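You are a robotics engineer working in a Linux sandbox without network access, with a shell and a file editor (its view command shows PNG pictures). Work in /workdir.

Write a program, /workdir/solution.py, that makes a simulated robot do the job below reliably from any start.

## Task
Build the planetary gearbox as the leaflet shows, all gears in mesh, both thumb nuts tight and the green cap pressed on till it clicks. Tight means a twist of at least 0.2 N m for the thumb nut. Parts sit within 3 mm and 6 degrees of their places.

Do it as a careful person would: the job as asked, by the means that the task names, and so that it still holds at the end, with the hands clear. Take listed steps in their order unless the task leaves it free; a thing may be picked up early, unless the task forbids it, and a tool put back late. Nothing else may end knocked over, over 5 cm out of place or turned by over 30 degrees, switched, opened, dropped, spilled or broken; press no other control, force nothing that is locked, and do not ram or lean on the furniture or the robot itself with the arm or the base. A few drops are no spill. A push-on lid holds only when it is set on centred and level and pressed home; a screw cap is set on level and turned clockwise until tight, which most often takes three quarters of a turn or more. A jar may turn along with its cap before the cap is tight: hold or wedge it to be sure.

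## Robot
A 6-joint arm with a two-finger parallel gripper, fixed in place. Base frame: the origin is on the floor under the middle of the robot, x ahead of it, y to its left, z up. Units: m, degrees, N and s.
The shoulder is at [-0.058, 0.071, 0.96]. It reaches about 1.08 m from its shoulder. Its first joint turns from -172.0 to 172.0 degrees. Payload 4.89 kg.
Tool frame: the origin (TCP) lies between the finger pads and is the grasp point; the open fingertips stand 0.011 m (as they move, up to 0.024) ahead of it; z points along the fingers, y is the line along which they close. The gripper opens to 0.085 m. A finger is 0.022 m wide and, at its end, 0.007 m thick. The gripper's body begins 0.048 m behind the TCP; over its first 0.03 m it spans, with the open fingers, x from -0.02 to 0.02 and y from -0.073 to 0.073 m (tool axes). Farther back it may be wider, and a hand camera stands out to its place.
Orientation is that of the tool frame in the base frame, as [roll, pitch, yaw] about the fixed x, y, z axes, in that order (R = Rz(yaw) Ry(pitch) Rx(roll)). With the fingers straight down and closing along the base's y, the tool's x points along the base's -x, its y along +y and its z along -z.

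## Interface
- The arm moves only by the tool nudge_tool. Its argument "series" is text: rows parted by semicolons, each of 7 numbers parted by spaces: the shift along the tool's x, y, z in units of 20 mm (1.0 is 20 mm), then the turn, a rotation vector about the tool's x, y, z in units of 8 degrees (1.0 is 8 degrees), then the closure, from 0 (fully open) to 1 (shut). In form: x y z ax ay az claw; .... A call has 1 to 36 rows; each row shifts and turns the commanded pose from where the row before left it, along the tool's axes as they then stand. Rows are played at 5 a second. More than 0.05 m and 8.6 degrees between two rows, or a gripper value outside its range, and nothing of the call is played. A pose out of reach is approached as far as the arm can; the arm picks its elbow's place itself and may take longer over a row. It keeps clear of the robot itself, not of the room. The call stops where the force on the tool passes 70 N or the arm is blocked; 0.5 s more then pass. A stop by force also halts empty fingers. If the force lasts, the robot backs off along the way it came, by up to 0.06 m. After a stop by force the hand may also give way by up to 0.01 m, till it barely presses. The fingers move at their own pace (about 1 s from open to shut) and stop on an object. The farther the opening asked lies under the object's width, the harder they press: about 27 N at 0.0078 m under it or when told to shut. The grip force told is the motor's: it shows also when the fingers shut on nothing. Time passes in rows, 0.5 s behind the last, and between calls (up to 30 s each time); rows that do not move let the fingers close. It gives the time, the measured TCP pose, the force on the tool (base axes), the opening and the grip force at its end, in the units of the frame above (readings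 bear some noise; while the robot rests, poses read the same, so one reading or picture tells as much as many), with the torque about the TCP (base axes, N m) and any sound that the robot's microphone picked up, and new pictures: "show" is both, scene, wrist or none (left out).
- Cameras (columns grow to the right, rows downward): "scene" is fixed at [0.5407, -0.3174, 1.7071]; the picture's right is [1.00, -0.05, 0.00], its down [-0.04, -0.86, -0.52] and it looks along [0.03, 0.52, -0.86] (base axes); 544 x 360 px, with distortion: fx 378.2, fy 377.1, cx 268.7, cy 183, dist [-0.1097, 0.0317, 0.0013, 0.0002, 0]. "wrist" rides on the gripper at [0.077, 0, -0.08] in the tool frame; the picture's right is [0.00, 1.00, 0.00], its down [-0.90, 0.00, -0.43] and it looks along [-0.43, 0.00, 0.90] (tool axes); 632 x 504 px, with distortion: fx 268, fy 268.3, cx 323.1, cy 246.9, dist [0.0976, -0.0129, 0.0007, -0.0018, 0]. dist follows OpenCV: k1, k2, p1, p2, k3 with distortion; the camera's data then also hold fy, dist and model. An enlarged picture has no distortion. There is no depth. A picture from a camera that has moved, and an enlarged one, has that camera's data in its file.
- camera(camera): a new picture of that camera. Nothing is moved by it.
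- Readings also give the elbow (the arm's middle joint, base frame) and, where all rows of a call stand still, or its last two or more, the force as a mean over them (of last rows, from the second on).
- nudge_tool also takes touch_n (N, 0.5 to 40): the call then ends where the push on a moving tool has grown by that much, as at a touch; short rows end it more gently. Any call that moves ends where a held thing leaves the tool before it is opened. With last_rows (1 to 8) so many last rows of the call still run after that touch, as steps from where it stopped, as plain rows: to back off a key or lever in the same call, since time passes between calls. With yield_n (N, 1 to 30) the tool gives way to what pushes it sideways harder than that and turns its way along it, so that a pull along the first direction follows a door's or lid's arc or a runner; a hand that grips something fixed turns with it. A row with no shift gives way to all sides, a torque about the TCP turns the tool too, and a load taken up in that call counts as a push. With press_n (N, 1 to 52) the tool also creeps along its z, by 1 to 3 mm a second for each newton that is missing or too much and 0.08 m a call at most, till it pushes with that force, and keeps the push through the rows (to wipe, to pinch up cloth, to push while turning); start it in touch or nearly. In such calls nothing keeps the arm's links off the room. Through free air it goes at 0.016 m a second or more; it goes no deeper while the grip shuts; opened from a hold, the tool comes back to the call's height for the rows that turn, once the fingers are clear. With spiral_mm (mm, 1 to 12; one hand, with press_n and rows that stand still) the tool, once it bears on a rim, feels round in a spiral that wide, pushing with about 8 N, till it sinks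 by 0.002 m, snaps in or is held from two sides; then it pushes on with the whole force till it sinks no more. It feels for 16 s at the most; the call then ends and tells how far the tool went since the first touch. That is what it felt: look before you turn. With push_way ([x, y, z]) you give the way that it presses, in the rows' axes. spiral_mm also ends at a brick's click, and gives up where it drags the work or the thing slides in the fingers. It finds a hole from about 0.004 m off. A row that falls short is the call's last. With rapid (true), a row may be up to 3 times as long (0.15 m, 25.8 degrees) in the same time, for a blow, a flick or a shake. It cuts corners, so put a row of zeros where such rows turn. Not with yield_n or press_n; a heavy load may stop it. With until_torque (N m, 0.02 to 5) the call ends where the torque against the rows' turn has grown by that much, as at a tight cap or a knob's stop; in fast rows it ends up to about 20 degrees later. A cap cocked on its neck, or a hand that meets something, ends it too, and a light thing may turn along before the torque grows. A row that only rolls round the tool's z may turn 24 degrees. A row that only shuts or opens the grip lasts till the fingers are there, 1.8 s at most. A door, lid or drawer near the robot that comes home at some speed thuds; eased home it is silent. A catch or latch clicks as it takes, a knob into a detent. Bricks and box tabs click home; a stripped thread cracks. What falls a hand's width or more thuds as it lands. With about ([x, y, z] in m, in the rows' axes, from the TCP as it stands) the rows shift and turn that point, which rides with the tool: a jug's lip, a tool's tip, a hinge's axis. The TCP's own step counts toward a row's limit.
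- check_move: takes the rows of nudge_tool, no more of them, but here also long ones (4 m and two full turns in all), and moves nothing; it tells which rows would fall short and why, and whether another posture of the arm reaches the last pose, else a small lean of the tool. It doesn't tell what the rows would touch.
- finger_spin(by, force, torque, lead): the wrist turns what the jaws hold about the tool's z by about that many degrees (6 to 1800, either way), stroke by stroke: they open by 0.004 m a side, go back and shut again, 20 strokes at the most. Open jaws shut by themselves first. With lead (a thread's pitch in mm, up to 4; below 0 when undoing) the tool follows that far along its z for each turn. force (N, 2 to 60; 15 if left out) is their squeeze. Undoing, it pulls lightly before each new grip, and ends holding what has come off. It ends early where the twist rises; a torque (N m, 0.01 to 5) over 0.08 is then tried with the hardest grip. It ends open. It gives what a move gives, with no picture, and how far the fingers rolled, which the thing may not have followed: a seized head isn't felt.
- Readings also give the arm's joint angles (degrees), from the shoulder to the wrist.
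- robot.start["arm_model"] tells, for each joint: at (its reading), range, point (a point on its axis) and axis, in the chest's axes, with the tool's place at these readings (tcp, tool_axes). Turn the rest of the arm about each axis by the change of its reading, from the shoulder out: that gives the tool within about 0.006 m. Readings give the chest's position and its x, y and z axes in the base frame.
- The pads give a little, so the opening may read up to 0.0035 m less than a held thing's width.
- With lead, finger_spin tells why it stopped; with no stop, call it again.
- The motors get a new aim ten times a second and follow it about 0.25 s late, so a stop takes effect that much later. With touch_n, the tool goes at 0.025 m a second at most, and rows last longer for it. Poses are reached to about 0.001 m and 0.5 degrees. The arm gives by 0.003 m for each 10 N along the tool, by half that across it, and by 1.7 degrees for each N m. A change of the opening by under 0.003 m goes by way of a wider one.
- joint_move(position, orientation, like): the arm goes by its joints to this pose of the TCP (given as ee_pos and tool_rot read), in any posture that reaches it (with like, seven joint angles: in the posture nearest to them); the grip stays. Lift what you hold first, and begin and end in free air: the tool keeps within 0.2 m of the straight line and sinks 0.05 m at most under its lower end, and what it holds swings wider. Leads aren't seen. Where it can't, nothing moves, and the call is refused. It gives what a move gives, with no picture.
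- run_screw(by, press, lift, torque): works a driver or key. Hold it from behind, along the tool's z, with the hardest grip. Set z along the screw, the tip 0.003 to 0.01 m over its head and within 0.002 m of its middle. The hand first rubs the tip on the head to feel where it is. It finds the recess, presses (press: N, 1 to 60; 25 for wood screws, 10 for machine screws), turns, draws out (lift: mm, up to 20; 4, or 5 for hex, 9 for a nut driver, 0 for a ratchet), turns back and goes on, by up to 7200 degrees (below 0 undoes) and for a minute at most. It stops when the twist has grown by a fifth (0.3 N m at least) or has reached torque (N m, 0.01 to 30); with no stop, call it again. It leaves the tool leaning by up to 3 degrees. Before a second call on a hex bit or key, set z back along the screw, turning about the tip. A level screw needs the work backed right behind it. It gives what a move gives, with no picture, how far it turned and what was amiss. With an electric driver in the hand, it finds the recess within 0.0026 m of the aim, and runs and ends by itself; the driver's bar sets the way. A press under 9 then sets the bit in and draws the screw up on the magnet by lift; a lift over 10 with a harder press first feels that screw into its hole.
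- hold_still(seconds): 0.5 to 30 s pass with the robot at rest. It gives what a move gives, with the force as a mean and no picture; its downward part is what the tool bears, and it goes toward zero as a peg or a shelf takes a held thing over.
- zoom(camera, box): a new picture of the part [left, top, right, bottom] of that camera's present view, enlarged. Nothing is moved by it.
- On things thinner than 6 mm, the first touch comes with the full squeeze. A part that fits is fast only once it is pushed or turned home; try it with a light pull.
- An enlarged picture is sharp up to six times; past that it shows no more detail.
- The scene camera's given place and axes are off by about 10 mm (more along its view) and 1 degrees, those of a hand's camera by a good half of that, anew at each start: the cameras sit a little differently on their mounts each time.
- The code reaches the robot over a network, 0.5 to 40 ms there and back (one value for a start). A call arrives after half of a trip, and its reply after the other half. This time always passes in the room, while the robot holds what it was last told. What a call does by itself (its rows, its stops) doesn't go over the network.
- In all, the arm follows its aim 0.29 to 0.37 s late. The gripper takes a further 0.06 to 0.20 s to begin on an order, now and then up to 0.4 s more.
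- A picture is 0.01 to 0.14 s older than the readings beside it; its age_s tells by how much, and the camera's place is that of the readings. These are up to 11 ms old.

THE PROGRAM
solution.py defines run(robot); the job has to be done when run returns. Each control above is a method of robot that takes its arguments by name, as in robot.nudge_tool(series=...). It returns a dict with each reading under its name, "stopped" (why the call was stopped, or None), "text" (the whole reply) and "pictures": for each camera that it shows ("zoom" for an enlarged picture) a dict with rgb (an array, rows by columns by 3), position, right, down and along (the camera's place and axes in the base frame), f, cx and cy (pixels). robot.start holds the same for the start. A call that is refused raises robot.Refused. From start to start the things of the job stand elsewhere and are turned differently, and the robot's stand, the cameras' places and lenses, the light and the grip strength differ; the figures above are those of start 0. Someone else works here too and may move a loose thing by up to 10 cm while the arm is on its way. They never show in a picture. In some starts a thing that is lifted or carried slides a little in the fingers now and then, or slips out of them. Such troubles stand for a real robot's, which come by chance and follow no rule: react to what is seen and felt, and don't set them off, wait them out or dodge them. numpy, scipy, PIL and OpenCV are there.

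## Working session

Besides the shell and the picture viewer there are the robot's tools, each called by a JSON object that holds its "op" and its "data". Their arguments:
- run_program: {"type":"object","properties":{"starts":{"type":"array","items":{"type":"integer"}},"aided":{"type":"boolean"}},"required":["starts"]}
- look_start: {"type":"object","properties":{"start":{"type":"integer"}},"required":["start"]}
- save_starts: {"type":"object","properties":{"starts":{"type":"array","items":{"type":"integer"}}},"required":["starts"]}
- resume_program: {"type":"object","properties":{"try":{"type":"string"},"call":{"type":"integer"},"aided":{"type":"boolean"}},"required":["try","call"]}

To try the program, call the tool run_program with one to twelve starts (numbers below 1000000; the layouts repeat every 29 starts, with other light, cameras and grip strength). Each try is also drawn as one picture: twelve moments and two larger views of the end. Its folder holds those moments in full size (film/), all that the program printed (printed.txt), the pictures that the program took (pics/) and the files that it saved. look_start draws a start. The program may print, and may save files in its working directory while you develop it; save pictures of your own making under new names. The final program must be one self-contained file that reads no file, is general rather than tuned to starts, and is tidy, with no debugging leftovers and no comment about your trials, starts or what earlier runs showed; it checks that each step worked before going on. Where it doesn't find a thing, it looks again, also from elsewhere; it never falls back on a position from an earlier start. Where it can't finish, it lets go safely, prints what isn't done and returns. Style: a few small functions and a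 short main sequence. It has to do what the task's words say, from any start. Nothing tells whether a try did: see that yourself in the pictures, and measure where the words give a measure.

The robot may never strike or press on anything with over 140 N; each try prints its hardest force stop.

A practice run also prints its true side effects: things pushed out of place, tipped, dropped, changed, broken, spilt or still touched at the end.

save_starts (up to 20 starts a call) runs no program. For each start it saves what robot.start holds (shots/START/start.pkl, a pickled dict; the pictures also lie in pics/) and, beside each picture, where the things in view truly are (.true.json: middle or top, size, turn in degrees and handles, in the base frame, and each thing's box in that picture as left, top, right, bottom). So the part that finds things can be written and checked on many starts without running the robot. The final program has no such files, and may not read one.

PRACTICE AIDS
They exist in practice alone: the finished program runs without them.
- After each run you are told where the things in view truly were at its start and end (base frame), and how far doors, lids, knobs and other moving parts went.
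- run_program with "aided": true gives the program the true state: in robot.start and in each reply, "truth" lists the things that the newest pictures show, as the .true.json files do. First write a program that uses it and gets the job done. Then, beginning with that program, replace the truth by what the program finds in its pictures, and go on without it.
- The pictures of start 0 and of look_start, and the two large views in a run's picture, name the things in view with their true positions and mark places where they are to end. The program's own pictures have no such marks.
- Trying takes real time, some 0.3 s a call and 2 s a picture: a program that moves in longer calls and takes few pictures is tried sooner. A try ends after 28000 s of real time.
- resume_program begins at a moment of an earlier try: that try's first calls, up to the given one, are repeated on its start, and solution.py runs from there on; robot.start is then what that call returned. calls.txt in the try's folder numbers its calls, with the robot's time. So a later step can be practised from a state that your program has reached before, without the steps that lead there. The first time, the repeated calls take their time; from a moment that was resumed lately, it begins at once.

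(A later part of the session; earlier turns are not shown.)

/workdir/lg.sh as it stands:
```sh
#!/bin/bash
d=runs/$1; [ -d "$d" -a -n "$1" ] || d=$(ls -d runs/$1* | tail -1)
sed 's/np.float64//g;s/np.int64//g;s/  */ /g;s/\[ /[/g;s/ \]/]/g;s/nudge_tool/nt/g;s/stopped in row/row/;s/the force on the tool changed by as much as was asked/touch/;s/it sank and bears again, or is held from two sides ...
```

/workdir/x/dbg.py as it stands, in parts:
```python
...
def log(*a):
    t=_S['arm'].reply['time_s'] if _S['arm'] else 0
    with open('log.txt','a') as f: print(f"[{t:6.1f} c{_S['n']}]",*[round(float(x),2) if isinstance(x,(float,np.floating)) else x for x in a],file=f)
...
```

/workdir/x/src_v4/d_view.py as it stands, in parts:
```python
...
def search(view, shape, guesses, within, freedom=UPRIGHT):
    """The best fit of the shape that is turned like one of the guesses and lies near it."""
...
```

{"op": "run_program", "data": {"starts": [20,21,22,23,24,25,26,27,28,32,43,44], "aided": false}}

```text
start 20: the program ran to its end; ended at 923 s after 499 calls; force stops 0; side effects: none; picture: runs/030_start20/film.png
truly, at the start (base frame, m): gearbox base middle [0.655, 0.266, 0.785], turned -39.0 degrees; planet carrier middle [0.387, 0.529, 0.758], turned 50.0 degrees; short spacer middle [0.779, 0.308, 0.745], turned -32.0 degrees; ring gear middle [0.512, 0.44, 0.749], turned -46.0 degrees; planet gear middle [0.573, 0.191, 0.75], turned 67.0 degrees; planet gear middle [0.486, 0.21, 0.75], turned -88.0 degrees; planet gear middle [0.381, 0.313, 0.754], turned -50.0 degrees; sun gear middle [0.459, 0.29, 0.758], turned 57.0 degrees; planet carrier middle [0.946, 0.046, 0.758], turned -39.0 degrees; long spacer middle [0.772, -0.091,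 0.753], turned -99.0 degrees; long spacer middle [0.743, -0.054, 0.753], turned 102.0 degrees; ring gear middle [0.826, 0.125, 0.749], turned -39.0 degrees; planet gear middle [0.698, 0.043, 0.754], turned -117.0 degrees; planet gear middle [0.606, 0.049, 0.75], turned 77.0 degrees; planet gear middle [0.922, -0.174, 0.75], turned -111.0 degrees; sun gear middle [0.898, -0.053, 0.758], turned -157.0 degrees
truly, at the end (base frame, m): gearbox base middle [0.656, 0.266, 0.785], turned -39.0 degrees; planet carrier middle [0.663, 0.27, 0.798], turned -61.0 degrees; ring gear middle [0.656, 0.266, 0.797], turned -39.0 degrees; planet gear middle [0.626, 0.27, 0.773], turned 63.0 degrees; planet gear middle [0.668, 0.239, 0.773], turned -148.0 degrees; planet gear middle [0.63, 0.282, 0.802], turned -68.0 degrees; sun gear middle [0.656, 0.266, 0.777], turned 59.0 degrees; planet carrier middle [0.661, 0.272, 0.769], turned -37.0 degrees; long spacer middle [0.711, 0.222, 0.783], turned -61.0 degrees; ring gear middle [0.656, 0.266, 0.768], turned -39.0 degrees; planet gear middle [0.683, 0.281, 0.802], turned -100.0 degrees; planet gear middle [0.674, 0.29, 0.773], turned 122.0 degrees; planet gear middle [0.656, 0.237, 0.802], turned -37.0 degrees; sun gear middle [0.656, 0.266, 0.806], turned -129.0 degrees; hand crank middle [0.652, 0.266, 0.828], turned 171.0 degrees; thumb nut middle [0.601, 0.31, 0.81], turned -131.0 degrees
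done

start 21: the program ran to its end; ended at 947 s after 513 calls; force stops 0; side effects: none; picture: runs/030_start21/film.png
truly, at the start (base frame, m): gearbox base middle [0.69, 0.275, 0.785], turned -43.0 degrees; planet carrier middle [0.483, 0.589, 0.758], turned -45.0 degrees; short spacer middle [0.375, 0.395, 0.749], turned 48.0 degrees; ring gear middle [0.573, 0.477, 0.749], turned -45.0 degrees; planet gear middle [0.347, 0.32, 0.75], turned -117.0 degrees; planet gear middle [0.499, 0.191, 0.75], turned -57.0 degrees; planet gear middle [0.708, 0.411, 0.75], turned -147.0 degrees; sun gear middle [0.639, 0.686, 0.754], turned -15.0 degrees; planet carrier middle [1.067, -0.011, 0.754], turned 2.0 degrees; long spacer middle [0.821, 0.322, 0.749], turned -133.0 degrees; long spacer middle [0.579, 0.137, 0.749], turned -78.0 degrees; ring gear middle [0.901, 0.134, 0.749], turned -46.0 degrees; planet gear middle [0.836, -0.114, 0.754], turned 92.0 degrees; planet gear middle [0.813, -0.018, 0.754], turned 29.0 degrees; planet gear middle [0.827, 0.048, 0.754], turned -50.0 degrees; sun gear middle [0.753, 0.089, 0.758], turned -86.0 degrees
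truly, at the end (base frame, m): gearbox base middle [0.69, 0.275, 0.785], turned -44.0 degrees; planet carrier middle [0.698, 0.273, 0.769], turned -104.0 degrees; ring gear middle [0.691, 0.274, 0.768], turned -44.0 degrees; planet gear middle [0.684, 0.246, 0.802], turned -119.0 degrees; planet gear middle [0.67, 0.253, 0.773], turned -27.0 degrees; planet gear middle [0.682, 0.303, 0.773], turned 121.0 degrees; sun gear middle [0.691, 0.275, 0.806], turned -43.0 degrees; planet carrier middle [0.689, 0.268, 0.798], turned 167.0 degrees; long spacer middle [0.64, 0.323, 0.783], turned -126.0 degrees; long spacer middle [0.741, 0.226, 0.783], turned -69.0 degrees; ring gear middle [0.69, 0.275, 0.797], turned -43.0 degrees; planet gear middle [0.719, 0.284, 0.802], turned 120.0 degrees; planet gear middle [0.669, 0.295, 0.802], turned 32.0 degrees; planet gear middle [0.72, 0.268, 0.773], turned -60.0 degrees; hand crank middle [0.687, 0.274, 0.828], turned -163.0 degrees; thumb nut middle [0.741, 0.226, 0.81], turned 118.0 degrees
Trying again: the carrier has to be taken hold of anew
done

start 22: the program ran to its end; ended at 883 s after 500 calls; force stops 0; side effects: none; picture: runs/030_start22/film.png
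truly, at the start (base frame, m): gearbox base middle [0.632, 0.2, 0.785], turned -44.0 degrees; planet carrier middle [0.422, 0.52, 0.758], turned -25.0 degrees; short spacer middle [0.744, 0.272, 0.745], turned -20.0 degrees; short spacer middle [0.533, 0.015, 0.745], turned 42.0 degrees; ring gear middle [0.501, 0.397, 0.749], turned -45.0 degrees; planet gear middle [0.353, 0.385, 0.754], turned 79.0 degrees; planet gear middle [0.29, 0.331, 0.754], turned 36.0 degrees; planet gear middle [0.313, 0.438, 0.754], turned 176.0 degrees; sun gear middle [0.404, 0.235, 0.758], turned -119.0 degrees; planet carrier middle [0.928, 0.002, 0.758], turned -45.0 degrees; long spacer middle [0.565, -0.032, 0.749], turned -26.0 degrees; long spacer middle [0.667, 0.306, 0.749], turned 128.0 degrees; ring gear middle [0.817, 0.093, 0.749], turned -45.0 degrees; planet gear middle [0.638, -0.041, 0.754], turned 179.0 degrees; planet gear middle [0.59, 0.05, 0.75], turned 16.0 degrees; planet gear middle [1.013, 0.027, 0.75], turned -101.0 degrees
truly, at the end (base frame, m): gearbox base middle [0.632, 0.2, 0.785], turned -45.0 degrees; planet carrier middle [0.627, 0.205, 0.798], turned 49.0 degrees; ring gear middle [0.632, 0.2, 0.797], turned -45.0 degrees; planet gear middle [0.653, 0.222, 0.773], turned 88.0 degrees; planet gear middle [0.627, 0.17, 0.802], turned 53.0 degrees; planet gear middle [0.661, 0.21, 0.802], turned 144.0 degrees; sun gear middle [0.632, 0.2, 0.806], turned -149.0 degrees; planet carrier middle [0.637, 0.206, 0.769], turned -43.0 degrees; long spacer middle [0.682, 0.151, 0.783], turned -44.0 degrees; ring gear middle [0.632, 0.2, 0.768], turned -45.0 degrees; planet gear middle [0.641, 0.172, 0.773], turned 149.0 degrees; planet gear middle [0.603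, 0.207, 0.773], turned 29.0 degrees; planet gear middle [0.61, 0.219, 0.802], turned -98.0 degrees; hand crank middle [0.635, 0.202, 0.828], turned 31.0 degrees; thumb nut middle [0.582, 0.249, 0.81], turned -2.0 degrees; thumb nut middle [0.682, 0.151, 0.81], turned -151.0 degrees
done

start 23: the program ran to its end; ended at 927 s after 513 calls; force stops 0; side effects: none; picture: runs/030_start23/film.png
truly, at the start (base frame, m): gearbox base middle [0.572, 0.322, 0.785], turned -154.0 degrees; planet carrier middle [0.376, 0.624, 0.758], turned -45.0 degrees; short spacer middle [0.369, 0.42, 0.749], turned 118.0 degrees; short spacer middle [0.39, 0.197, 0.745], turned -7.0 degrees; ring gear middle [0.467, 0.513, 0.749], turned -45.0 degrees; planet gear middle [0.471, 0.699, 0.75], turned -18.0 degrees; planet gear middle [0.269, 0.618, 0.75], turned -120.0 degrees; planet gear middle [0.238, 0.503, 0.754], turned 82.0 degrees; sun gear middle [0.234, 0.354, 0.754], turned 129.0 degrees; planet carrier middle [0.999, 0.046, 0.754], turned -22.0 degrees; long spacer middle [0.607, 0.47, 0.749], turned -156.0 degrees; long spacer middle [0.778, -0.142, 0.749], turned 49.0 degrees; ring gear middle [0.781, 0.199, 0.749], turned -45.0 degrees; planet gear middle [0.58, 0.102, 0.754], turned 159.0 degrees; planet gear middle [0.509, 0.176, 0.75], turned -30.0 degrees; planet gear middle [0.656, 0.024, 0.754], turned 137.0 degrees
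truly, at the end (base frame, m): gearbox base middle [0.573, 0.322, 0.785], turned -154.0 degrees; planet carrier middle [0.58, 0.322, 0.769], turned -92.0 degrees; ring gear middle [0.573, 0.322, 0.797], turned -154.0 degrees; planet gear middle [0.599, 0.308, 0.802], turned -60.0 degrees; planet gear middle [0.571, 0.352, 0.802], turned -121.0 degrees; planet gear middle [0.547, 0.306, 0.802], turned 60.0 degrees; sun gear middle [0.573, 0.322, 0.806], turned 110.0 degrees; planet carrier middle [0.572, 0.33, 0.798], turned 2.0 degrees; ring gear middle [0.573, 0.322, 0.768], turned 27.0 degrees; planet gear middle [0.557, 0.297, 0.773], turned -141.0 degrees; planet gear middle [0.559, 0.349, 0.773], turned -80.0 degrees; planet gear middle [0.603, 0.321, 0.773], turned 159.0 degrees; sun gear middle [0.573, 0.322, 0.777], turned 121.0 degrees; hand crank middle [0.571, 0.319, 0.828], turned -130.0 degrees; thumb nut middle [0.51, 0.291, 0.81], turned -50.0 degrees; thumb nut middle [0.635, 0.353, 0.81], turned 25.0 degrees
Trying again: the ring is no longer where it was
done

start 24: the program ran to its end; ended at 970 s after 516 calls; force stops 0; side effects: none; picture: runs/030_start24/film.png
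truly, at the start (base frame, m): gearbox base middle [0.644, 0.171, 0.785], turned -47.0 degrees; planet carrier middle [0.401, 0.469, 0.758], turned -14.0 degrees; short spacer middle [0.413, 0.307, 0.749], turned 28.0 degrees; short spacer middle [0.778, 0.231, 0.745], turned 6.0 degrees; ring gear middle [0.509, 0.358, 0.749], turned -136.0 degrees; planet gear middle [0.507, 0.043, 0.75], turned 158.0 degrees; planet gear middle [0.558, 0.5, 0.75], turned 64.0 degrees; planet gear middle [0.322, 0.387, 0.754], turned 45.0 degrees; sun gear middle [0.5, 0.152, 0.754], turned -68.0 degrees; planet carrier middle [0.963, -0.034, 0.758], turned -45.0 degrees; long spacer middle [0.744, -0.061, 0.753], turned 134.0 degrees; long spacer middle [0.572, -0.002, 0.749], turned 17.0 degrees; ring gear middle [0.852, 0.057, 0.749], turned -45.0 degrees; planet gear middle [0.455, 0.099, 0.75], turned 63.0 degrees; planet gear middle [1.087, 0.023, 0.75], turned -41.0 degrees; planet gear middle [0.969, -0.167, 0.75], turned -65.0 degrees
truly, at the end (base frame, m): gearbox base middle [0.644, 0.171, 0.785], turned -46.0 degrees; planet carrier middle [0.639, 0.176, 0.798], turned 46.0 degrees; ring gear middle [0.644, 0.17, 0.768], turned 134.0 degrees; planet gear middle [0.622, 0.15, 0.773], turned -152.0 degrees; planet gear middle [0.637, 0.2, 0.773], turned -33.0 degrees; planet gear middle [0.637, 0.142, 0.802], turned 23.0 degrees; planet carrier middle [0.642, 0.178, 0.769], turned 14.0 degrees; long spacer middle [0.692, 0.12, 0.783], turned 134.0 degrees; long spacer middle [0.596, 0.221, 0.783], turned 30.0 degrees; ring gear middle [0.644, 0.17, 0.797], turned -47.0 degrees; planet gear middle [0.672, 0.162, 0.773], turned 57.0 degrees; planet gear middle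 [0.673, 0.179, 0.802], turned -37.0 degrees; planet gear middle [0.623, 0.191, 0.802], turned -37.0 degrees; sun gear middle [0.644, 0.171, 0.806], turned -36.0 degrees; hand crank middle [0.641, 0.169, 0.828], turned -156.0 degrees; thumb nut middle [0.596, 0.221, 0.81], turned 104.0 degrees
Trying again: the planet has to be taken hold of anew
done

start 25: the program ran to its end; ended at 990 s after 539 calls; force stops 0; side effects: none; picture: runs/030_start25/film.png
truly, at the start (base frame, m): gearbox base middle [0.621, 0.423, 0.785], turned -45.0 degrees; planet carrier middle [0.409, 0.729, 0.758], turned 98.0 degrees; short spacer middle [0.387, 0.423, 0.749], turned 162.0 degrees; short spacer middle [0.395, 0.827, 0.745], turned -27.0 degrees; ring gear middle [0.503, 0.619, 0.749], turned -45.0 degrees; planet gear middle [0.278, 0.627, 0.754], turned 143.0 degrees; planet gear middle [0.344, 0.54, 0.754], turned 47.0 degrees; planet gear middle [0.498, 0.795, 0.75], turned -135.0 degrees; sun gear middle [0.452, 0.518, 0.758], turned -123.0 degrees; planet carrier middle [0.886, 0.066, 0.754], turned 112.0 degrees; long spacer middle [0.995, 0.292, 0.749], turned 126.0 degrees; long spacer middle [0.588, 0.254, 0.749], turned -146.0 degrees; ring gear middle [0.817, 0.305, 0.749], turned -45.0 degrees; planet gear middle [0.741, 0.485, 0.75], turned 62.0 degrees; planet gear middle [0.697, 0.129, 0.754], turned 17.0 degrees; planet gear middle [0.484, 0.299, 0.75], turned 118.0 degrees
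truly, at the end (base frame, m): gearbox base middle [0.621, 0.423, 0.785], turned -45.0 degrees; planet carrier middle [0.613, 0.425, 0.769], turned 76.0 degrees; ring gear middle [0.621, 0.423, 0.768], turned -45.0 degrees; planet gear middle [0.599, 0.444, 0.802], turned 89.0 degrees; planet gear middle [0.641, 0.444, 0.773], turned 29.0 degrees; planet gear middle [0.649, 0.432, 0.802], turned 177.0 degrees; sun gear middle [0.621, 0.423, 0.777], turned -133.0 degrees; planet carrier middle [0.619, 0.416, 0.798], turned 167.0 degrees; long spacer middle [0.67, 0.374, 0.783], turned 148.0 degrees; long spacer middle [0.571, 0.472, 0.783], turned -91.0 degrees; ring gear middle [0.621, 0.423, 0.797], turned -45.0 degrees; planet gear middle [0.592, 0.43, 0.773], turned 29.0 degrees; planet gear middle [0.614, 0.394, 0.802], turned 58.0 degrees; planet gear middle [0.629, 0.394, 0.773], turned -151.0 degrees; sun gear middle [0.621, 0.423, 0.806], turned 50.0 degrees; hand crank middle [0.618, 0.42, 0.828], turned -130.0 degrees
Trying again: the long spacer has to be taken hold of anew
Trying again: the ring is no longer where it was
done

start 26: the program ran to its end; ended at 933 s after 511 calls; force stops 0; side effects: none; picture: runs/030_start26/film.png
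truly, at the start (base frame, m): gearbox base middle [0.562, 0.127, 0.785], turned -118.0 degrees; planet carrier middle [0.405, 0.532, 0.758], turned -42.0 degrees; short spacer middle [0.581, 0.347, 0.745], turned -111.0 degrees; short spacer middle [0.378, 0.149, 0.745], turned 46.0 degrees; ring gear middle [0.501, 0.426, 0.749], turned -42.0 degrees; planet gear middle [0.38, 0.301, 0.754], turned -95.0 degrees; planet gear middle [0.658, 0.289, 0.75], turned 89.0 degrees; planet gear middle [0.327, 0.355, 0.754], turned 108.0 degrees; sun gear middle [0.386, 0.401, 0.758], turned -41.0 degrees; planet carrier middle [0.928, 0.002, 0.758], turned -45.0 degrees; long spacer middle [0.736, 0.031, 0.753], turned 164.0 degrees; long spacer middle [0.929, -0.1, 0.749], turned 139.0 degrees; ring gear middle [0.817, 0.093, 0.749], turned -45.0 degrees; planet gear middle [0.825, -0.241, 0.75], turned -107.0 degrees; planet gear middle [0.647, -0.115, 0.75], turned 24.0 degrees; planet gear middle [0.712, 0.181, 0.75], turned 132.0 degrees
truly, at the end (base frame, m): gearbox base middle [0.563, 0.126, 0.785], turned -118.0 degrees; planet carrier middle [0.571, 0.127, 0.798], turned -87.0 degrees; ring gear middle [0.563, 0.127, 0.797], turned 63.0 degrees; planet gear middle [0.589, 0.142, 0.773], turned -101.0 degrees; planet gear middle [0.564, 0.096, 0.773], turned -41.0 degrees; planet gear middle [0.549, 0.1, 0.802], turned 107.0 degrees; sun gear middle [0.563, 0.126, 0.806], turned -88.0 degrees; planet carrier middle [0.57, 0.13, 0.769], turned -58.0 degrees; long spacer middle [0.596, 0.188, 0.783], turned -174.0 degrees; long spacer middle [0.531, 0.065, 0.783], turned 149.0 degrees; ring gear middle [0.563, 0.127, 0.768], turned 62.0 degrees; planet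 gear middle [0.593, 0.128, 0.802], turned -71.0 degrees; planet gear middle [0.547, 0.152, 0.802], turned 18.0 degrees; planet gear middle [0.537, 0.14, 0.773], turned 107.0 degrees; sun gear middle [0.563, 0.126, 0.777], turned 31.0 degrees; hand crank middle [0.567, 0.129, 0.828], turned 31.0 degrees
Trying again: stopped in row 7: the held thing left the tool; the commanded pose is now the measured one
done

start 27: the program ran to its end; ended at 948 s after 505 calls; force stops 0; side effects: none; picture: runs/030_start27/film.png
truly, at the start (base frame, m): gearbox base middle [0.59, 0.238, 0.785], turned -52.0 degrees; planet carrier middle [0.377, 0.553, 0.758], turned -45.0 degrees; short spacer middle [0.51, 0.333, 0.745], turned -157.0 degrees; short spacer middle [0.674, 0.349, 0.745], turned 77.0 degrees; ring gear middle [0.467, 0.442, 0.749], turned -45.0 degrees; planet gear middle [0.338, 0.41, 0.754], turned -176.0 degrees; planet gear middle [0.468, 0.098, 0.75], turned -74.0 degrees; planet gear middle [0.49, 0.164, 0.75], turned 18.0 degrees; sun gear middle [0.531, 0.605, 0.754], turned -12.0 degrees; planet carrier middle [0.893, 0.037, 0.758], turned -45.0 degrees; long spacer middle [0.68, -0.099, 0.753], turned 24.0 degrees; long spacer middle [0.714, 0.255, 0.749], turned -44.0 degrees; ring gear middle [0.781, 0.128, 0.749], turned -45.0 degrees; planet gear middle [0.573, 0.096, 0.75], turned -173.0 degrees; planet gear middle [0.62, 0.019, 0.754], turned 63.0 degrees; planet gear middle [0.779, -0.1, 0.754], turned -88.0 degrees
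truly, at the end (base frame, m): gearbox base middle [0.588, 0.237, 0.785], turned -53.0 degrees; planet carrier middle [0.595, 0.238, 0.798], turned -86.0 degrees; ring gear middle [0.588, 0.238, 0.797], turned -53.0 degrees; planet gear middle [0.574, 0.21, 0.802], turned -180.0 degrees; planet gear middle [0.612, 0.255, 0.773], turned -37.0 degrees; planet gear middle [0.561, 0.249, 0.773], turned -6.0 degrees; planet carrier middle [0.594, 0.242, 0.769], turned -53.0 degrees; long spacer middle [0.63, 0.181, 0.783], turned 75.0 degrees; long spacer middle [0.546, 0.293, 0.783], turned 2.0 degrees; ring gear middle [0.588, 0.237, 0.768], turned -53.0 degrees; planet gear middle [0.591, 0.208, 0.773], turned -66.0 degrees; planet gear middle [0.571, 0.262, 0.802], turned 58.0 degrees; planet gear middle [0.617, 0.24, 0.802], turned -60.0 degrees; sun gear middle [0.588, 0.237, 0.806], turned -156.0 degrees; hand crank middle [0.591, 0.239, 0.828], turned 24.0 degrees; thumb nut middle [0.63, 0.181, 0.81], turned -12.0 degrees
Trying again: the fingers did not get hold of the crank
done

start 28: the program ran to its end; ended at 1542 s after 991 calls; force stops 0; side effects: none; picture: runs/030_start28/film.png
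truly, at the start (base frame, m): gearbox base middle [0.586, 0.3, 0.785], turned 48.0 degrees; planet carrier middle [0.412, 0.589, 0.758], turned -45.0 degrees; short spacer middle [0.67, 0.421, 0.745], turned 102.0 degrees; short spacer middle [0.386, 0.409, 0.749], turned -114.0 degrees; ring gear middle [0.503, 0.477, 0.749], turned -45.0 degrees; planet gear middle [0.313, 0.286, 0.75], turned -95.0 degrees; planet gear middle [0.549, 0.644, 0.75], turned 172.0 degrees; planet gear middle [0.383, 0.686, 0.75], turned -170.0 degrees; sun gear middle [0.469, 0.642, 0.754], turned -50.0 degrees; planet carrier middle [0.857, -0.013, 0.758], turned -43.0 degrees; long spacer middle [0.895, -0.139, 0.749], turned -130.0 degrees; long spacer middle [0.87, 0.06, 0.753], turned 131.0 degrees; ring gear middle [0.817, 0.164, 0.749], turned -45.0 degrees; planet gear middle [0.625, -0.029, 0.75], turned 134.0 degrees; planet gear middle [0.436, 0.206, 0.75], turned 143.0 degrees; planet gear middle [0.738, -0.01, 0.754], turned -168.0 degrees
truly, at the end (base frame, m): gearbox base middle [0.587, 0.3, 0.785], turned 48.0 degrees; planet carrier middle [0.594, 0.302, 0.769], turned -71.0 degrees; short spacer middle [0.54, 0.248, 0.757], turned -87.0 degrees; ring gear middle [0.587, 0.3, 0.769], turned -132.0 degrees; planet gear middle [0.581, 0.27, 0.773], turned -59.0 degrees; planet gear middle [0.582, 0.27, 0.803], turned -173.0 degrees; planet gear middle [0.615, 0.31, 0.803], turned 150.0 degrees; sun gear middle [0.587, 0.3, 0.807], turned -129.0 degrees; planet carrier middle [0.594, 0.302, 0.799], turned -70.0 degrees; long spacer middle [0.54, 0.249, 0.783], turned -100.0 degrees; long spacer middle [0.633, 0.352, 0.783], turned 154.0 degrees; ring gear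 middle [0.59, 0.298, 0.806], turned 51.0 degrees; planet gear middle [0.615, 0.309, 0.773], turned 152.0 degrees; planet gear middle [0.564, 0.319, 0.773], turned 92.0 degrees; planet gear middle [0.564, 0.319, 0.801], turned -174.0 degrees; sun gear middle [0.587, 0.3, 0.777], turned -130.0 degrees
Trying again: the ring is no longer where it was
Trying again: the part is stuck
Trying again: the part is stuck
Trying again: the nut does not go home
Trying again: the nut does not go home
Trying again: the nut does not go home
Trying again: the nut does not go home
Trying again: the nut does not go home
Trying again: the nut does not go home
Trying again: the nut does not go home
Trying again: the nut does not go home
Trying again: the nut does not go home
Trying again: the nut does not go home
Trying again: the nut does not go home
FAILED Hopeless('a step keeps failing')

start 32: the program ran to its end; ended at 1285 s after 472 calls; force stops 0; side effects: none; picture: runs/030_start32/film.png
truly, at the start (base frame, m): gearbox base middle [0.564, 0.294, 0.785], turned -42.0 degrees; planet carrier middle [0.341, 0.589, 0.758], turned -45.0 degrees; short spacer middle [0.451, 0.672, 0.745], turned -100.0 degrees; short spacer middle [0.624, 0.369, 0.745], turned -150.0 degrees; ring gear middle [0.38, 0.419, 0.749], turned -32.0 degrees; planet gear middle [0.319, 0.279, 0.754], turned -174.0 degrees; planet gear middle [0.494, 0.646, 0.75], turned -146.0 degrees; planet gear middle [0.423, 0.192, 0.75], turned -101.0 degrees; sun gear middle [0.212, 0.318, 0.754], turned -104.0 degrees; planet carrier middle [0.857, 0.073, 0.758], turned -45.0 degrees; long spacer middle [0.878, -0.092, 0.749], turned -148.0 degrees; long spacer middle [0.677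, -0.054, 0.753], turned -45.0 degrees; ring gear middle [0.746, 0.163, 0.749], turned -45.0 degrees; planet gear middle [0.589, 0.005, 0.754], turned -30.0 degrees; planet gear middle [0.925, 0.158, 0.75], turned 34.0 degrees; planet gear middle [0.453, 0.115, 0.75], turned 17.0 degrees
truly, at the end (base frame, m): gearbox base middle [0.564, 0.294, 0.785], turned -42.0 degrees; planet carrier middle [0.571, 0.296, 0.798], turned -74.0 degrees; short spacer middle [0.512, 0.341, 0.757], turned -122.0 degrees; ring gear middle [0.564, 0.294, 0.768], turned -42.0 degrees; planet gear middle [0.179, 0.123, 0.059], turned -179.0 degrees; planet gear middle [0.542, 0.315, 0.802], turned 159.0 degrees; planet gear middle [0.535, 0.301, 0.773], turned -115.0 degrees; sun gear middle [0.212, 0.318, 0.754], turned -104.0 degrees; planet carrier middle [0.569, 0.3, 0.769], turned -42.0 degrees; long spacer middle [0.616, 0.247, 0.783], turned -137.0 degrees; long spacer middle [0.512, 0.341, 0.783], turned -13.0 degrees; ring gear middle [0.564, 0.294, 0.797], turned -42.0 degrees; planet gear middle [0.584, 0.316, 0.773], turned 5.0 degrees; planet gear middle [0.557, 0.265, 0.802], turned 69.0 degrees; planet gear middle [0.573, 0.266, 0.773], turned -27.0 degrees; sun gear middle [0.564, 0.294, 0.777], turned -134.0 degrees
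Trying again: stopped in row 8: the held thing left the tool; the commanded pose is now the measured one
Trying again: the sun is no longer where it was
FAILED Hopeless('no planet is to be found')

start 43: the program ran to its end; ended at 994 s after 528 calls; force stops 0; side effects: none; picture: runs/030_start43/film.png
truly, at the start (base frame, m): gearbox base middle [0.733, -0.289, 0.785], turned -146.0 degrees; planet carrier middle [1.033, -0.075, 0.758], turned -97.0 degrees; short spacer middle [0.564, -0.194, 0.745], turned 162.0 degrees; short spacer middle [0.773, -0.033, 0.749], turned 138.0 degrees; ring gear middle [0.902, -0.149, 0.749], turned -135.0 degrees; planet gear middle [0.865, 0.018, 0.754], turned -134.0 degrees; planet gear middle [0.682, -0.174, 0.75], turned 96.0 degrees; planet gear middle [0.733, -0.062, 0.754], turned -45.0 degrees; sun gear middle [0.708, 0.047, 0.754], turned -47.0 degrees; planet carrier middle [0.43, -0.338, 0.758], turned -14.0 degrees; long spacer middle [0.346, -0.381, 0.753], turned -133.0 degrees; long spacer middle [0.44, -0.465, 0.753], turned 131.0 degrees; ring gear middle [0.586, -0.468, 0.749], turned -135.0 degrees; planet gear middle [0.534, -0.146, 0.75], turned 130.0 degrees; planet gear middle [0.357, -0.463, 0.754], turned -25.0 degrees; planet gear middle [0.524, -0.395, 0.754], turned -180.0 degrees
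truly, at the end (base frame, m): gearbox base middle [0.732, -0.289, 0.785], turned -146.0 degrees; planet carrier middle [0.726, -0.293, 0.798], turned 121.0 degrees; ring gear middle [0.732, -0.289, 0.768], turned -146.0 degrees; planet gear middle [0.759, -0.304, 0.802], turned -155.0 degrees; planet gear middle [0.716, -0.264, 0.773], turned 80.0 degrees; planet gear middle [0.719, -0.316, 0.773], turned -130.0 degrees; sun gear middle [0.732, -0.289, 0.777], turned -58.0 degrees; planet carrier middle [0.74, -0.289, 0.769], turned -86.0 degrees; long spacer middle [0.675, -0.328, 0.783], turned -128.0 degrees; long spacer middle [0.79, -0.249, 0.783], turned -165.0 degrees; ring gear middle [0.732, -0.289, 0.797], turned -146.0 degrees; planet gear middle [0.707, -0.305, 0.802], turned 144.0 degrees; planet gear middle [0.732, -0.259, 0.802], turned -6.0 degrees; planet gear middle [0.762, -0.287, 0.773], turned -130.0 degrees; sun gear middle [0.733, -0.289, 0.806], turned -67.0 degrees; hand crank middle [0.729, -0.288, 0.828], turned 173.0 degrees
Trying again: the carrier has to be taken hold of anew
done

start 44: the program ran to its end; ended at 1034 s after 545 calls; force stops 0; side effects: none; picture: runs/030_start44/film.png
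truly, at the start (base frame, m): gearbox base middle [0.645, 0.241, 0.785], turned -47.0 degrees; planet carrier middle [0.427, 0.521, 0.758], turned -123.0 degrees; short spacer middle [0.484, 0.145, 0.745], turned -129.0 degrees; short spacer middle [0.612, 0.082, 0.745], turned 69.0 degrees; ring gear middle [0.529, 0.44, 0.749], turned -42.0 degrees; planet gear middle [0.311, 0.378, 0.754], turned -168.0 degrees; planet gear middle [0.753, 0.322, 0.75], turned 117.0 degrees; planet gear middle [0.542, 0.175, 0.75], turned -15.0 degrees; sun gear middle [0.608, 0.629, 0.754], turned 114.0 degrees; planet carrier middle [0.956, 0.041, 0.758], turned -155.0 degrees; long spacer middle [0.556, 0.089, 0.749], turned 171.0 degrees; long spacer middle [0.781, -0.035, 0.753], turned -2.0 degrees; ring gear middle [0.841, 0.121, 0.749], turned -47.0 degrees; planet gear middle [0.918, -0.038, 0.754], turned 76.0 degrees; planet gear middle [1.089, 0.139, 0.75], turned -75.0 degrees; planet gear middle [0.829, 0.0, 0.754], turned -47.0 degrees
truly, at the end (base frame, m): gearbox base middle [0.645, 0.241, 0.785], turned -46.0 degrees; planet carrier middle [0.653, 0.239, 0.769], turned -106.0 degrees; ring gear middle [0.645, 0.241, 0.797], turned -46.0 degrees; planet gear middle [0.638, 0.212, 0.802], turned 176.0 degrees; planet gear middle [0.638, 0.27, 0.773], turned 28.0 degrees; planet gear middle [0.624, 0.22, 0.773], turned 27.0 degrees; sun gear middle [0.645, 0.24, 0.777], turned 105.0 degrees; planet carrier middle [0.653, 0.243, 0.798], turned -75.0 degrees; long spacer middle [0.597, 0.291, 0.783], turned -151.0 degrees; long spacer middle [0.693, 0.19, 0.783], turned 13.0 degrees; ring gear middle [0.645, 0.241, 0.768], turned -47.0 degrees; planet gear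 middle [0.674, 0.249, 0.802], turned 115.0 degrees; planet gear middle [0.624, 0.262, 0.802], turned -64.0 degrees; planet gear middle [0.674, 0.232, 0.773], turned -32.0 degrees; sun gear middle [0.645, 0.241, 0.806], turned -130.0 degrees; hand crank middle [0.642, 0.241, 0.828], turned 170.0 degrees
Trying again: the planet is no longer where it was
Trying again: stopped in row 9: the held thing left the tool; the commanded pose is now the measured one
Trying again: the planet has to be taken hold of anew
Trying again: the sun has to be taken hold of anew
done
```

```bash
cd /workdir; ./lg.sh 030_start28 | sed -n '/=== step 11/,/=== step 13/p' | cut -c1-220; echo ...; ./lg.sh 030_start28 | sed -n '/=== step 13/,$p' | head -70 | cut -c1-220
```

```text
[499.9 c286] === step 11 ('ring', 0, 52) real 813.21 cpu 82.93
[503.3 c288] examine ring [816.28 163.67 747.83] 0:0.81/146
[503.3 c288] grips 20 [23. 26. 30. 46. 31. 30. 38. 33. 61. 40. 35. 43. 53. 39.]
[507.6 c290] second look [0.01 -0.05 -0.14 0. 0. 0.01] 0.8 grip [-70. 0. 1.5 0. 0. -0.] tilt 0.0 z 4.4
[512.6 c293] gripped 19.7 34.7 [0.0, -0.2, 0.6] err [0.1 1.11 0.47 0.1 0. 0.02]
[516.9 c295] hold [0.11 -0.88 0.03] [0.16 0.04 -0.54] 0.95 19.7
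[516.9 c296] base there 0.63
[520.4 c298] entry err [-0.76 -0.02 0.13 0.2 -0. -0.31] [-0.7, 0.1, 1.0] roll 28.83
[521.4 c300] ! nt row 3: sank None [-0.4, 0.8, 0.7]
[527.7 c300] pressed [0.75 0.77 0.23 -0.2 0.1 -0.01] [-0.4, 0.8, 0.7] [0.0, -0.02, -0.01] 19.7
[532.0 c304] seen ring [0.58 0.48 0.4 0.97 0.05 -0.31] 0.78
[534.0 c306] base [-0.52 -0.29 0. 0. 0. -0.1] 0.8
[534.0 c307] seen ring [0.02 0.19 0.39 1.18 -0.19 0.1] 0.8
[534.0 c308] seen carrier [0.27 -0.33 -0.3 0.41 0.21 0.08] 0.74
[535.8 c309] === step 12 ('planet', 90, 53) real 877.75 cpu 85.95
[539.7 c311] examine planet [737.86 -10.04 752.48] 0:0.84/207 177:0.46/3 129:0.25/-108 88:0.21/-113
[539.7 c311] grips 1 [0.]
[542.8 c313] second look [0.11 0.25 0.97 0. 0. -0.07] 0.84 grip [0. 0. 12.7 0. 0. 150.] tilt 0.0 z 4.71
[547.6 c316] gripped 16.4 19.2 [-0.2, -0.3, 0.1] err [0.06 -1.26 -0.04 0.1 -0. -0.16]
[551.8 c318] hold [0.08 -0.1 0.14] [-0.78 0.62 -0.64] 0.87 16.4
[551.8 c319] base there 0.64
[555.4 c321] entry err [0.3 -0.33 0.15 -0.3 -0. 0.13] [0.0, -1.4, -0.3] roll -35.71
[560.4 c323] lowered [-0.26 -0.18 0.95 -0.3 -0. 0.13] [-0.4, -0.4, 0.9] 15.9
[564.5 c327] base [0.74 0.13 0. 0. 0. 0.23] 0.71
[564.5 c328] seen planet [-0.54 -0.34 -0.89 -0.03 -0.05 -2.36] 0.87
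[564.5 c329] seen carrier [-0.34 0.4 -0.04 0.4 0.11 0.55] 0.73
[566.6 c330] === step 13 ('planet', 210, 53) real 921.6 cpu 89.28
...
[566.6 c330] === step 13 ('planet', 210, 53) real 921.6 cpu 89.28
[570.0 c332] examine planet [548.36 643.44 752.48] 0:0.86/215 177:0.43/-8 87:0.24/-86 127:0.23/-123
[570.0 c332] grips 1 [1.]
[573.4 c334] second look [0. 0.24 -0.24 0. 0. -0.07] 0.86 grip [0. 0. 12.7 0. 0. 180.] tilt 0.0 z 0.08
[578.1 c337] gripped 16.3 16.4 [-0.7, 0.3, 0.4] err [-0.41 0.33 -0.81 -0.2 0. -0.17]
[582.2 c339] hold [0.2 -0.27 0.5] [-0.13 -0.2 8.18] 0.88 15.7
[582.2 c340] base there 0.5
[585.7 c342] entry err [-0.29 0.15 -0.11 0.2 -0. 0.24] [-0.2, 0.4, -0.2] roll 19.82
[591.0 c344] lowered [0.2 0.04 -0.51 0.2 0.1 0.24] [-0.3, 0.7, -0.1] 15.7
[595.1 c348] base [-0.41 0.28 0. 0. 0. -0.14] 0.82
[595.1 c349] seen planet [0.49 -0.39 -0.6 0.01 -0.01 0.15] 0.87
[595.1 c350] seen carrier [-0.61 -0.27 0.77 -0.07 0.41 0.85] 0.75
[597.1 c351] === step 14 ('planet', 330, 53) real 968.47 cpu 92.35
[601.3 c353] examine planet [382.35 686.29 752.48] 0:0.86/221 179:0.77/145 91:0.18/-110 126:0.22/-123
[601.3 c353] grips 1 [0.]
[604.6 c355] second look [0.01 0.07 -0.63 0. 0. -0.04] 0.85 grip [0. 0. 12.7 -0. -0. -135.] tilt 0.0 z 0.06
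[610.1 c358] gripped 17.0 21.6 [0.8, -0.1, 0.1] err [0.19 0.86 0.21 -0.3 0. -0.18]
[614.7 c360] hold [-0.07 -0.25 0.23] [0.07 -0.15 -0.46] 0.86 17.0
[614.7 c361] base there 0.7
[618.3 c363] entry err [-0.59 -0.17 -0.21 0.1 0.1 0.04] [0.8, 0.7, 0.0] roll 9.26
[619.3 c365] ! nt row 14: touch None [-0.9, 2.0, 1.2]
[622.5 c365] lowered [-0.41 -0.16 7.59 -0.1 0.1 0.14] [-0.9, 2.0, 1.2] 16.3
[628.1 c366] pressed [-0.28 -0.96 -1.51 -0.2 -0.1 -0.06] [-2.1, 2.7, 3.7] [0.03, 0.1, 0.01] 16.3
[632.5 c370] base [0.38 -1.28 0. 0. 0. -0.64] 0.75
[632.5 c371] seen planet [-1.9 1.3 -0.69 0.05 -0. 4.91] 0.48
[632.5 c372] seen carrier [-1.11 0.04 0.14 0.38 0.94 5.3] 0.67
[634.5 c373] === step 15 ('sun', 0, 53) real 1062.25 cpu 95.69
[638.1 c375] examine sun [468.78 641.78 756.73] 0:0.83/215 176:0.34/-50 113:0.24/-124 113:0.24/-126
[638.1 c375] grips 1 [0.]
[641.4 c377] second look [0.04 -0.03 -0.43 0. 0. 0.07] 0.84 grip [0. 0. 22.5 -0. -0. -150.] tilt 0.0 z 0.04
[645.9 c380] gripped 16.0 21.7 [-0.1, 0.1, 0.1] err [-0.03 -0.56 0.23 -0.2 0.1 0.09]
[650.1 c382] hold [0.47 -0.29 0.58] [-0.09 0.16 0.15] 0.87 16.0
[650.1 c383] base there 0.63
[653.2 c385] entry err [0.19 -0.12 0.33 0.1 -0. 0.36] [0.6, -0.1, -0.1] roll -5.41
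[654.2 c387] ! nt row 17: touch None [-0.3, -0.4, 0.0]
[658.1 c387] lowered [0.44 0.2 10.53 0.1 0. -0.14] [-0.3, -0.4, 0.0] 16.0
[663.7 c388] pressed [0.09 -0.26 7.03 -0.2 0.2 -0.54] [-0.9, -1.3, 5.1] [0.04, 0.04, -0.07] 16.0
[669.4 c389] pressed [0.49 0.02 4.63 -0.1 0.1 -0.14] [0.2, -0.3, 2.4] [0.02, -0.03, -0.1] 16.0
[675.0 c390] pressed [0.55 -0.18 1.63 -0.1 0.1 -0.24] [-0.1, -0.5, 4.5] [-0.06, 0.0, -0.1] 16.0
[675.0 c391] hold [-0.1 -0.21 0.39] [0.54 0.13 0.13] 0.79 16.0
[676.6 c393] drawing 6.5 1.06 0.74 [-4.5, -1.7, -2.8]
[677.8 c395] drawing 17.2 1.01 0.58 [-3.3, -2.3, -1.5]
[679.0 c397] drawing 28.2 2.4 0.58 [-2.6, -2.1, -1.3]
[680.3 c399] drawing 38.7 3.99 0.61 [0.3, 0.3, 0.1]
[685.2 c402] TROUBLE the part is stuck
[687.2 c404] examine sun [586.54 299.8 801.73] 0:0.70/136 0:0.71/127 178:0.36/-40 179:0.28/-75
[719.2 c406] twice 0:0.67 0:0.67 175:0.34 175:0.25 1:0.31 173:0.21
[719.2 c406] twice 0:0.67 12:0.30 14:0.31 13:0.35 14:0.40 15:0.32 13:0.29 11:0.33 14:0.31 12:0.31 14:0.31 15:0.34 14:0.40 15:0.32 13:0.29 11:0.34 16:0.31 164:0.19 157:0.17 163:0.22 168:0.19 161:0.22 158:0.24 160:0.21 158
[719.2 c406] grips 1 [8.]
[744.0 c408] second look [0.25 0.17 -0.23 0.11 0.2 -0.06] 0.83 grip [0. 0. 24.5 0. 0. 150.] tilt 0.11 z 52.83
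[748.5 c411] gripped 15.8 22.0 [0.6, 0.2, 0.8] err [-0.17 -0.17 0.74 0.2 -0.2 0.09]
[749.6 c413] drawing 10.14 0.67 0.54 [-3.0, -1.3, -1.5]
[750.8 c415] drawing 19.94 3.36 0.61 [-0.1, -2.7, -0.9]
[754.9 c418] TROUBLE the part is stuck
[757.0 c420] examine sun [586.39 299.98 801.73] 0:0.70/132 0:0.71/128 178:0.34/-50 179:0.28/-77
[789.0 c422] twice 0:0.74 0:0.74 175:0.34 174:0.24 177:0.21 173:0.22
[789.0 c422] grips 1 [18.]
[796.0 c424] second look [-0.07 0.02 0.01 -0.06 -0.04 -0.08] 0.82 grip [0. 0. 24.5 -0. -0. -150.] tilt 0.11 z 52.08
[800.7 c427] gripped 15.9 21.0 [0.9, 0.3, 2.6] err [-0.49 0.04 1.1 -0.1 0.2 -0.13]
[801.7 c429] drawing 11.39 1.4 0.63 [0.1, -2.1, -0.5]
[803.0 c431] drawing 22.39 1.85 0.69 [1.3, -2.2, -1.4]
[804.2 c433] drawing 32.2 2.29 0.67 [2.3, -2.5, -1.1]
[805.4 c435] drawing 44.2 2.3 0.65 [-0.5, -0.6, 0.4]
[806.7 c437] drawing 54.2 2.48 0.62 [-0.5, 1.4, 0.5]
[810.0 c439] hold [0.62 0.16 0.66] [-1.1 0.1 0.08] 0.87 15.9
[810.0 c440] base there 0.53
[813.1 c442] entry err [-0.62 0.02 0.02 0.1 -0. 0.] [-1.0, 0.2, -0.1] roll -5.62
[819.4 c444] lowered [0.15 -0.11 0.33 0.1 -0.2 0.] [-2.3, -0.2, -1.5] 15.9
[823.5 c448] base [-0.01 0.44 0. 0. 0. 0.2] 0.6
[823.5 c449] seen sun [-0.07 -0.54 -0.33 0. -0.09 -0.35] 0.83
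```

```bash
cd /workdir && for s in 32 26 44; do echo == $s; ./lg.sh 030_start$s | grep -B7 -A8 "LOST" | cut -c1-220; done
```

```text
== 32
[351.9 c177] === step 6 ('planet', 330, 24) real 575.19 cpu 56.46
[355.4 c179] examine planet [319. 279.11 752.15] 0:0.81/194 179:0.73/129 130:0.24/-112
[355.4 c179] grips 1 [0.]
[358.5 c181] second look [-0.05 0.17 0.43 0. 0. -0.06] 0.85 grip [0. 0. 12.7 -0. -0. -165.] tilt 0.0 z 4.3
[364.0 c184] gripped 16.2 12.1 [0.0, 0.6, 0.6] err [-1.17 -0.13 0.2 -0. 0.2 0.15]
[364.0 c185] ! nt row 8: the held thing left the tool thud [-0.9, 0.2, -0.2]
[366.1 c185] TROUBLE row 8: the held thing left the tool; the commanded pose is now the measured one
[366.1 c185] LOST planet [412.4 291.94 842.22]
[368.1 c187] examine planet [412.48 291.99 752.15] 0:0.00/-235
[373.0 c190] patch planet [561.75 266.71 801.4] 176.47 0.27
[373.0 c191] patch planet [522.99 299.3 799.08] 175.51 0.3
[373.0 c191] known planet 0.68[589 3 742] 0.66[924 158 740] 0.62[494 646 741]
[400.2 c193] examine planet [589.22 3. 752.15] 0:0.84/207 179:0.76/141 129:0.25/-108
[400.2 c193] grips 1 [0.]
[403.9 c195] second look [-0.04 0.07 0.47 0. 0. -0.05] 0.85 grip [0. 0. 12.7 0. 0. 165.] tilt 0.0 z 4.25
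[409.6 c198] gripped 16.3 12.2 [-0.5, -0.3, 0.3] err [-0.38 0.16 0.45 -0.1 0.1 -0.17]
== 26
[298.5 c156] === step 5 ('planet', 210, 24) real 513.48 cpu 54.56
[301.4 c158] examine planet [656.93 288.09 752.14] 0:0.83/202 180:0.72/125 88:0.23/-103 130:0.22/-129
[301.4 c158] grips 1 [0.]
[305.4 c160] second look [0.08 0.14 -0.2 0. 0. -0.02] 0.85 grip [0. 0. 12.7 0. 0. 165.] tilt 0.0 z 0.38
[310.3 c163] gripped 16.4 12.5 [-0.6, -0.3, 0.2] err [0.08 0.1 -0.28 -0.2 -0.1 0.2]
[310.3 c164] ! nt row 7: the held thing left the tool None [0.9, -0.5, 1.2]
[312.3 c164] TROUBLE row 7: the held thing left the tool; the commanded pose is now the measured one
[312.3 c164] LOST planet [641.38 255.02 844.38]
[314.1 c166] examine planet [641.34 255.02 752.14] 0:0.84/209 180:0.75/136 91:0.20/-101 128:0.22/-124
[314.1 c166] grips 1 [0.]
[318.2 c168] second look [0.04 0.19 0.2 0. 0. -0.05] 0.85 grip [0. 0. 12.7 0. 0. 180.] tilt 0.0 z 0.68
[323.6 c171] gripped 16.5 12.7 [0.8, -0.1, -0.5] err [0.02 -0.13 -0.18 -0.2 -0. 0.18]
[327.8 c173] hold [-0.32 -0.23 -0.79] [-0.15 -0.17 -0.26] 0.84 16.5
[327.8 c174] base there 0.65
[332.4 c176] entry err [-0.3 0.46 0.29 0.1 0.2 -0.22] [-0.3, -0.5, -0.3] roll -67.99
[337.7 c178] lowered [0.46 -0.1 0.79 0.1 0.2 -0.22] [0.7, 0.8, -0.4] 16.5
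== 44
[372.0 c205] === step 7 ('sun', 0, 24) real 562.21 cpu 70.28
[376.6 c207] examine sun [607.23 627.98 756.47] 0:0.75/171 175:0.36/-39 113:0.20/-148 113:0.19/-155
[376.6 c207] grips 1 [1.]
[380.0 c209] second look [0.04 -0.04 -0.15 0. 0. -0.] 0.87 grip [0. 0. 22.5 0. 0. 150.] tilt 0.0 z 0.55
[385.5 c212] gripped 16.2 20.2 [1.1, 0.9, 0.8] err [-0.78 -0.15 -0.32 0.2 0. 0.16]
[385.5 c213] ! nt row 9: the held thing left the tool None [-0.8, -1.4, 0.6]
[387.9 c213] TROUBLE row 9: the held thing left the tool; the commanded pose is now the measured one
[387.9 c213] LOST sun [619.62 501.53 844.92]
[389.8 c215] examine sun [619.62 501.45 756.47] 0:0.00/-253
[394.0 c218] patch sun [604.49 622.75 741.48] 0.0 0.73
[394.0 c218] known sun 0.54[1069 64 741] 0.73[604 623 741]
[403.2 c220] examine sun [604.49 622.75 756.47] 0:0.75/173 175:0.36/-41 113:0.19/-155 113:0.18/-161
[403.2 c220] grips 1 [1.]
[407.0 c222] second look [0.19 0.25 -0.06 0. 0. -0.09] 0.86 grip [0. 0. 22.5 0. 0. 150.] tilt 0.0 z 0.4
[411.8 c225] gripped 16.2 20.5 [0.5, 0.6, -0.6] err [-0.07 0.03 -0.67 -0.2 0. -0.16]
[416.1 c227] hold [-0.27 -0.35 -1.95] [0.63 -0.26 -0.26] 0.83 16.2
```

```bash
cd /workdir && cat x/stats.py | head -40; python3 - <<'EOF'
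import glob,re,numpy as np
for b in ['018','019','020','021','027','029','030']:
  for d in sorted(glob.glob(f'/workdir/runs/{b}_*')):
    try: L=open(d+'/log.txt').read().split('\n')
    except: continue
    out=[];name=None;gf=None
    for l in L:
        m=re.search(r"=== step (\d+) \('([a-z ]+)",l)
        if m: name=m.group(1)+m.group(2)
        m=re.search(r'gripped ([\d.]+) ([\d.]+)',l)
        if m: gf=m.group(2)
        m=re.search(r'  hold \[(.*?)\] \[(.*?)\] ([\d.]+)',l)
        if m:
            a=np.array(m.group(1).split(),float); r=np.array(m.group(2).split(),float)
            if np.hypot(a[0],a[2])>2.2 or np.hypot(*r[:2])>3: out.append(f"{name} F{gf} {a.round(0).tolist()} {r.round(0).tolist()}")
        if 'left the tool' in l and '!' in l: out.append(f'{name} F{gf} DROP')
    print(d.split('/')[-1],out)
EOF
```

```text
import sys,re,glob,collections,numpy as np
np.set_printoptions(precision=2,suppress=True,linewidth=200)
D=collections.defaultdict(list); odd=[]
num=lambda s:[float(x) for x in re.findall(r'-?\d+\.?\d*',s)]
for f in sorted(sum([glob.glob(f'/workdir/runs/{a}*/log.txt') for a in sys.argv[1:]],[])):
    step=None; run=f.split('/')[-2]
    for l in open(f):
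        if not l.startswith('['): continue
        head,b=l.split(']',1); b=re.sub(r' +',' ',b.strip())
        if b.startswith('=== step'): m=re.search(r"\('([a-z ]+)', \d+, (\d+)",b); step=m and m[1]+m[2]; continue
        if b.startswith('examine'):
            s=float(re.search(r' \d+:([\d.]+)',b)[1])
            if s>0.35: D[step,'exam'].append(s)
        elif b.startswith('second'): v=num(b); D[step,'2nd'].append(v[6])
        elif b.startswith('hold'):
            v=num(b); D[step,'hold'].append(v[6])
            if max(map(abs,v[:3]))>1.5 or max(map(abs,v[3:5]))>3: odd.append((run,head,step,b))
        elif b.startswith('base there'): D[step,'there'].append(num(b)[0])
        elif b.startswith('base'):
            v=num(b); D[step,'base'].append(v[6])
            if max(map(abs,v[:6]))>1.2: odd.append((run,head,step,b))
        elif b.startswith('seen'):
            v=num(b); own=step.startswith(b[5:9]); D[step,'seen' if own else 'carr'].append(v[6])
            if max(map(abs,v[:2]))>1.2 or abs(v[2])>2.2 or max(map(abs,v[3:5]))>3 or (abs(v[5])>4 and b[5:8] not in('nut','cap','sho','lon')): odd.append((run,head,step,b))
        elif b.startswith('lowered'):
            v=num(b)
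            if v[2]>1.5 and 'nut' not in step: odd.append((run,head,step,b))
        elif b.startswith('pressed'):
            v=num(b)
            if abs(v[2])>1.5 or step[:4] not in('shor','long','ring'): odd.append((run,head,step,b))
        elif b.startswith(('TROUBLE','LOST','FAILED','BASE','SHORT')) or 'left the tool' in b: odd.append((run,head,step,b))
for st in dict.fromkeys(k[0] for k in D):
    print(f'{st:15}',*[f"{k} {min(D[st,k]):.2f}/{np.median(D[st,k]):.2f}" for k in('exam','2nd','hold','there','base','seen','carr') if D.get((st,k))],sep='  ')
for o in odd: print(o[0][4:],o[1].split()[-1],o[2],o[3][:130])
018_start1 ['17nut F29.9 [-3.0, 1.0, -2.0] [-0.0, -3.0, -1.0]']
018_start14 []
018_start2 ['16nut F41.4 [-1.0, -0.0, -2.0] [-1.0, -0.0, -7.0]']
018_start3 ['16nut F25.8 [-2.0, -0.0, -2.0] [0.0, -2.0, -0.0]', '17nut F25.6 [-3.0, 0.0, -3.0] [-1.0, -4.0, -1.0]']
018_start4 []
018_start7 ['16nut F25.7 [-1.0, 0.0, -2.0] [-0.0, 2.0, 1.0]', '17nut F25.8 [-2.0, -0.0, -3.0] [1.0, 1.0, 1.0]']
021_start0 ['3ring F26.3 [-7.0, -0.0, -49.0] [-1.0, -41.0, 1.0]', '3ring F26.3 DROP', '3ring F26.7 [-0.0, 0.0, -5.0] [0.0, 4.0, 0.0]']
021_start10 ['3ring F24.1 [-1.0, 0.0, 0.0] [4.0, -6.0, 12.0]']
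021_start11 []
021_start12 []
021_start13 []
021_start14 ['0carrier F42.0 [-1.0, -0.0, -3.0] [-2.0, -4.0, 0.0]', '18crank F41.1 [-2.0, 1.0, -13.0] [-5.0, -5.0, -2.0]']
021_start15 ['7sun F30.4 [-0.0, -0.0, -3.0] [0.0, 0.0, 0.0]']
021_start4 ['3ring F31.8 [-2.0, 2.0, 3.0] [-11.0, 3.0, 0.0]', '3ring F31.8 [-1.0, 3.0, -19.0] [5.0, -17.0, 2.0]', '3ring F31.8 DROP']
021_start5 []
021_start6 []
021_start8 []
021_start9 ['3ring F30.9 [-12.0, 4.0, 2.0] [-5.0, 20.0, -15.0]', '3ring F30.6 [2.0, -9.0, 3.0] [-11.0, -0.0, -10.0]', '3ring F30.6 [-1.0, 8.0, 0.0] [12.0, 3.0, 9.0]']
027_start0 []
027_start1 []
027_start10 []
027_start14 ['3ring F40.9 [-1.0, 1.0, -5.0] [0.0, -4.0, 1.0]', '18crank F41.7 DROP']
027_start16 []
027_start17 []
027_start18 ['16nut F25.5 DROP']
027_start19 ['5planet F35.3 [1.0, -0.0, 0.0] [1.0, 5.0, -0.0]']
027_start2 []
027_start3 []
027_start4 []
027_start7 []
029_start11 []
029_start12 []
029_start13 []
029_start17 []
029_start3 ['17nut F10.0 [-3.0, 0.0, -2.0] [-1.0, -2.0, 7.0]']
029_start4 ['2short spacer F12.1 DROP']
029_start5 []
029_start6 []
029_start8 []
029_start9 []
030_start20 []
030_start21 ['0carrier F14.4 [-1.0, -0.0, -2.0] [-2.0, -4.0, 0.0]']
030_start22 []
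030_start23 ['10long spacer F6.5 [-0.0, -0.0, -3.0] [-0.0, -0.0, 5.0]', '15sun F11.1 [-0.0, -0.0, -3.0] [0.0, -0.0, 0.0]']
030_start24 []
030_start25 []
030_start26 ['5planet F12.5 DROP']
030_start27 ['5planet F10.8 [-1.0, 1.0, -3.0] [-2.0, -0.0, 2.0]', '18crank F12.4 [-2.0, -0.0, -3.0] [-0.0, -6.0, -0.0]']
030_start28 ['8carrier F19.9 [-1.0, -0.0, -4.0] [-3.0, -6.0, 0.0]', '17nut F16.5 [-0.0, -0.0, -4.0] [-2.0, -2.0, 7.0]', '17nut F17.2 [-1.0, -0.0, -3.0] [-0.0, 0.0, 6.0]', '17nut F20.7 [-1.0, 0.0, -1.0] [3.0, 3.0, -2.0]']
030_start32 ['6planet F12.1 DROP']
030_start43 ['8carrier F13.0 [-1.0, -0.0, -2.0] [-2.0, 4.0, -0.0]', '17nut F8.5 [-2.0, -0.0, -5.0] [2.0, -1.0, -0.0]']
030_start44 ['7sun F20.2 DROP']
```

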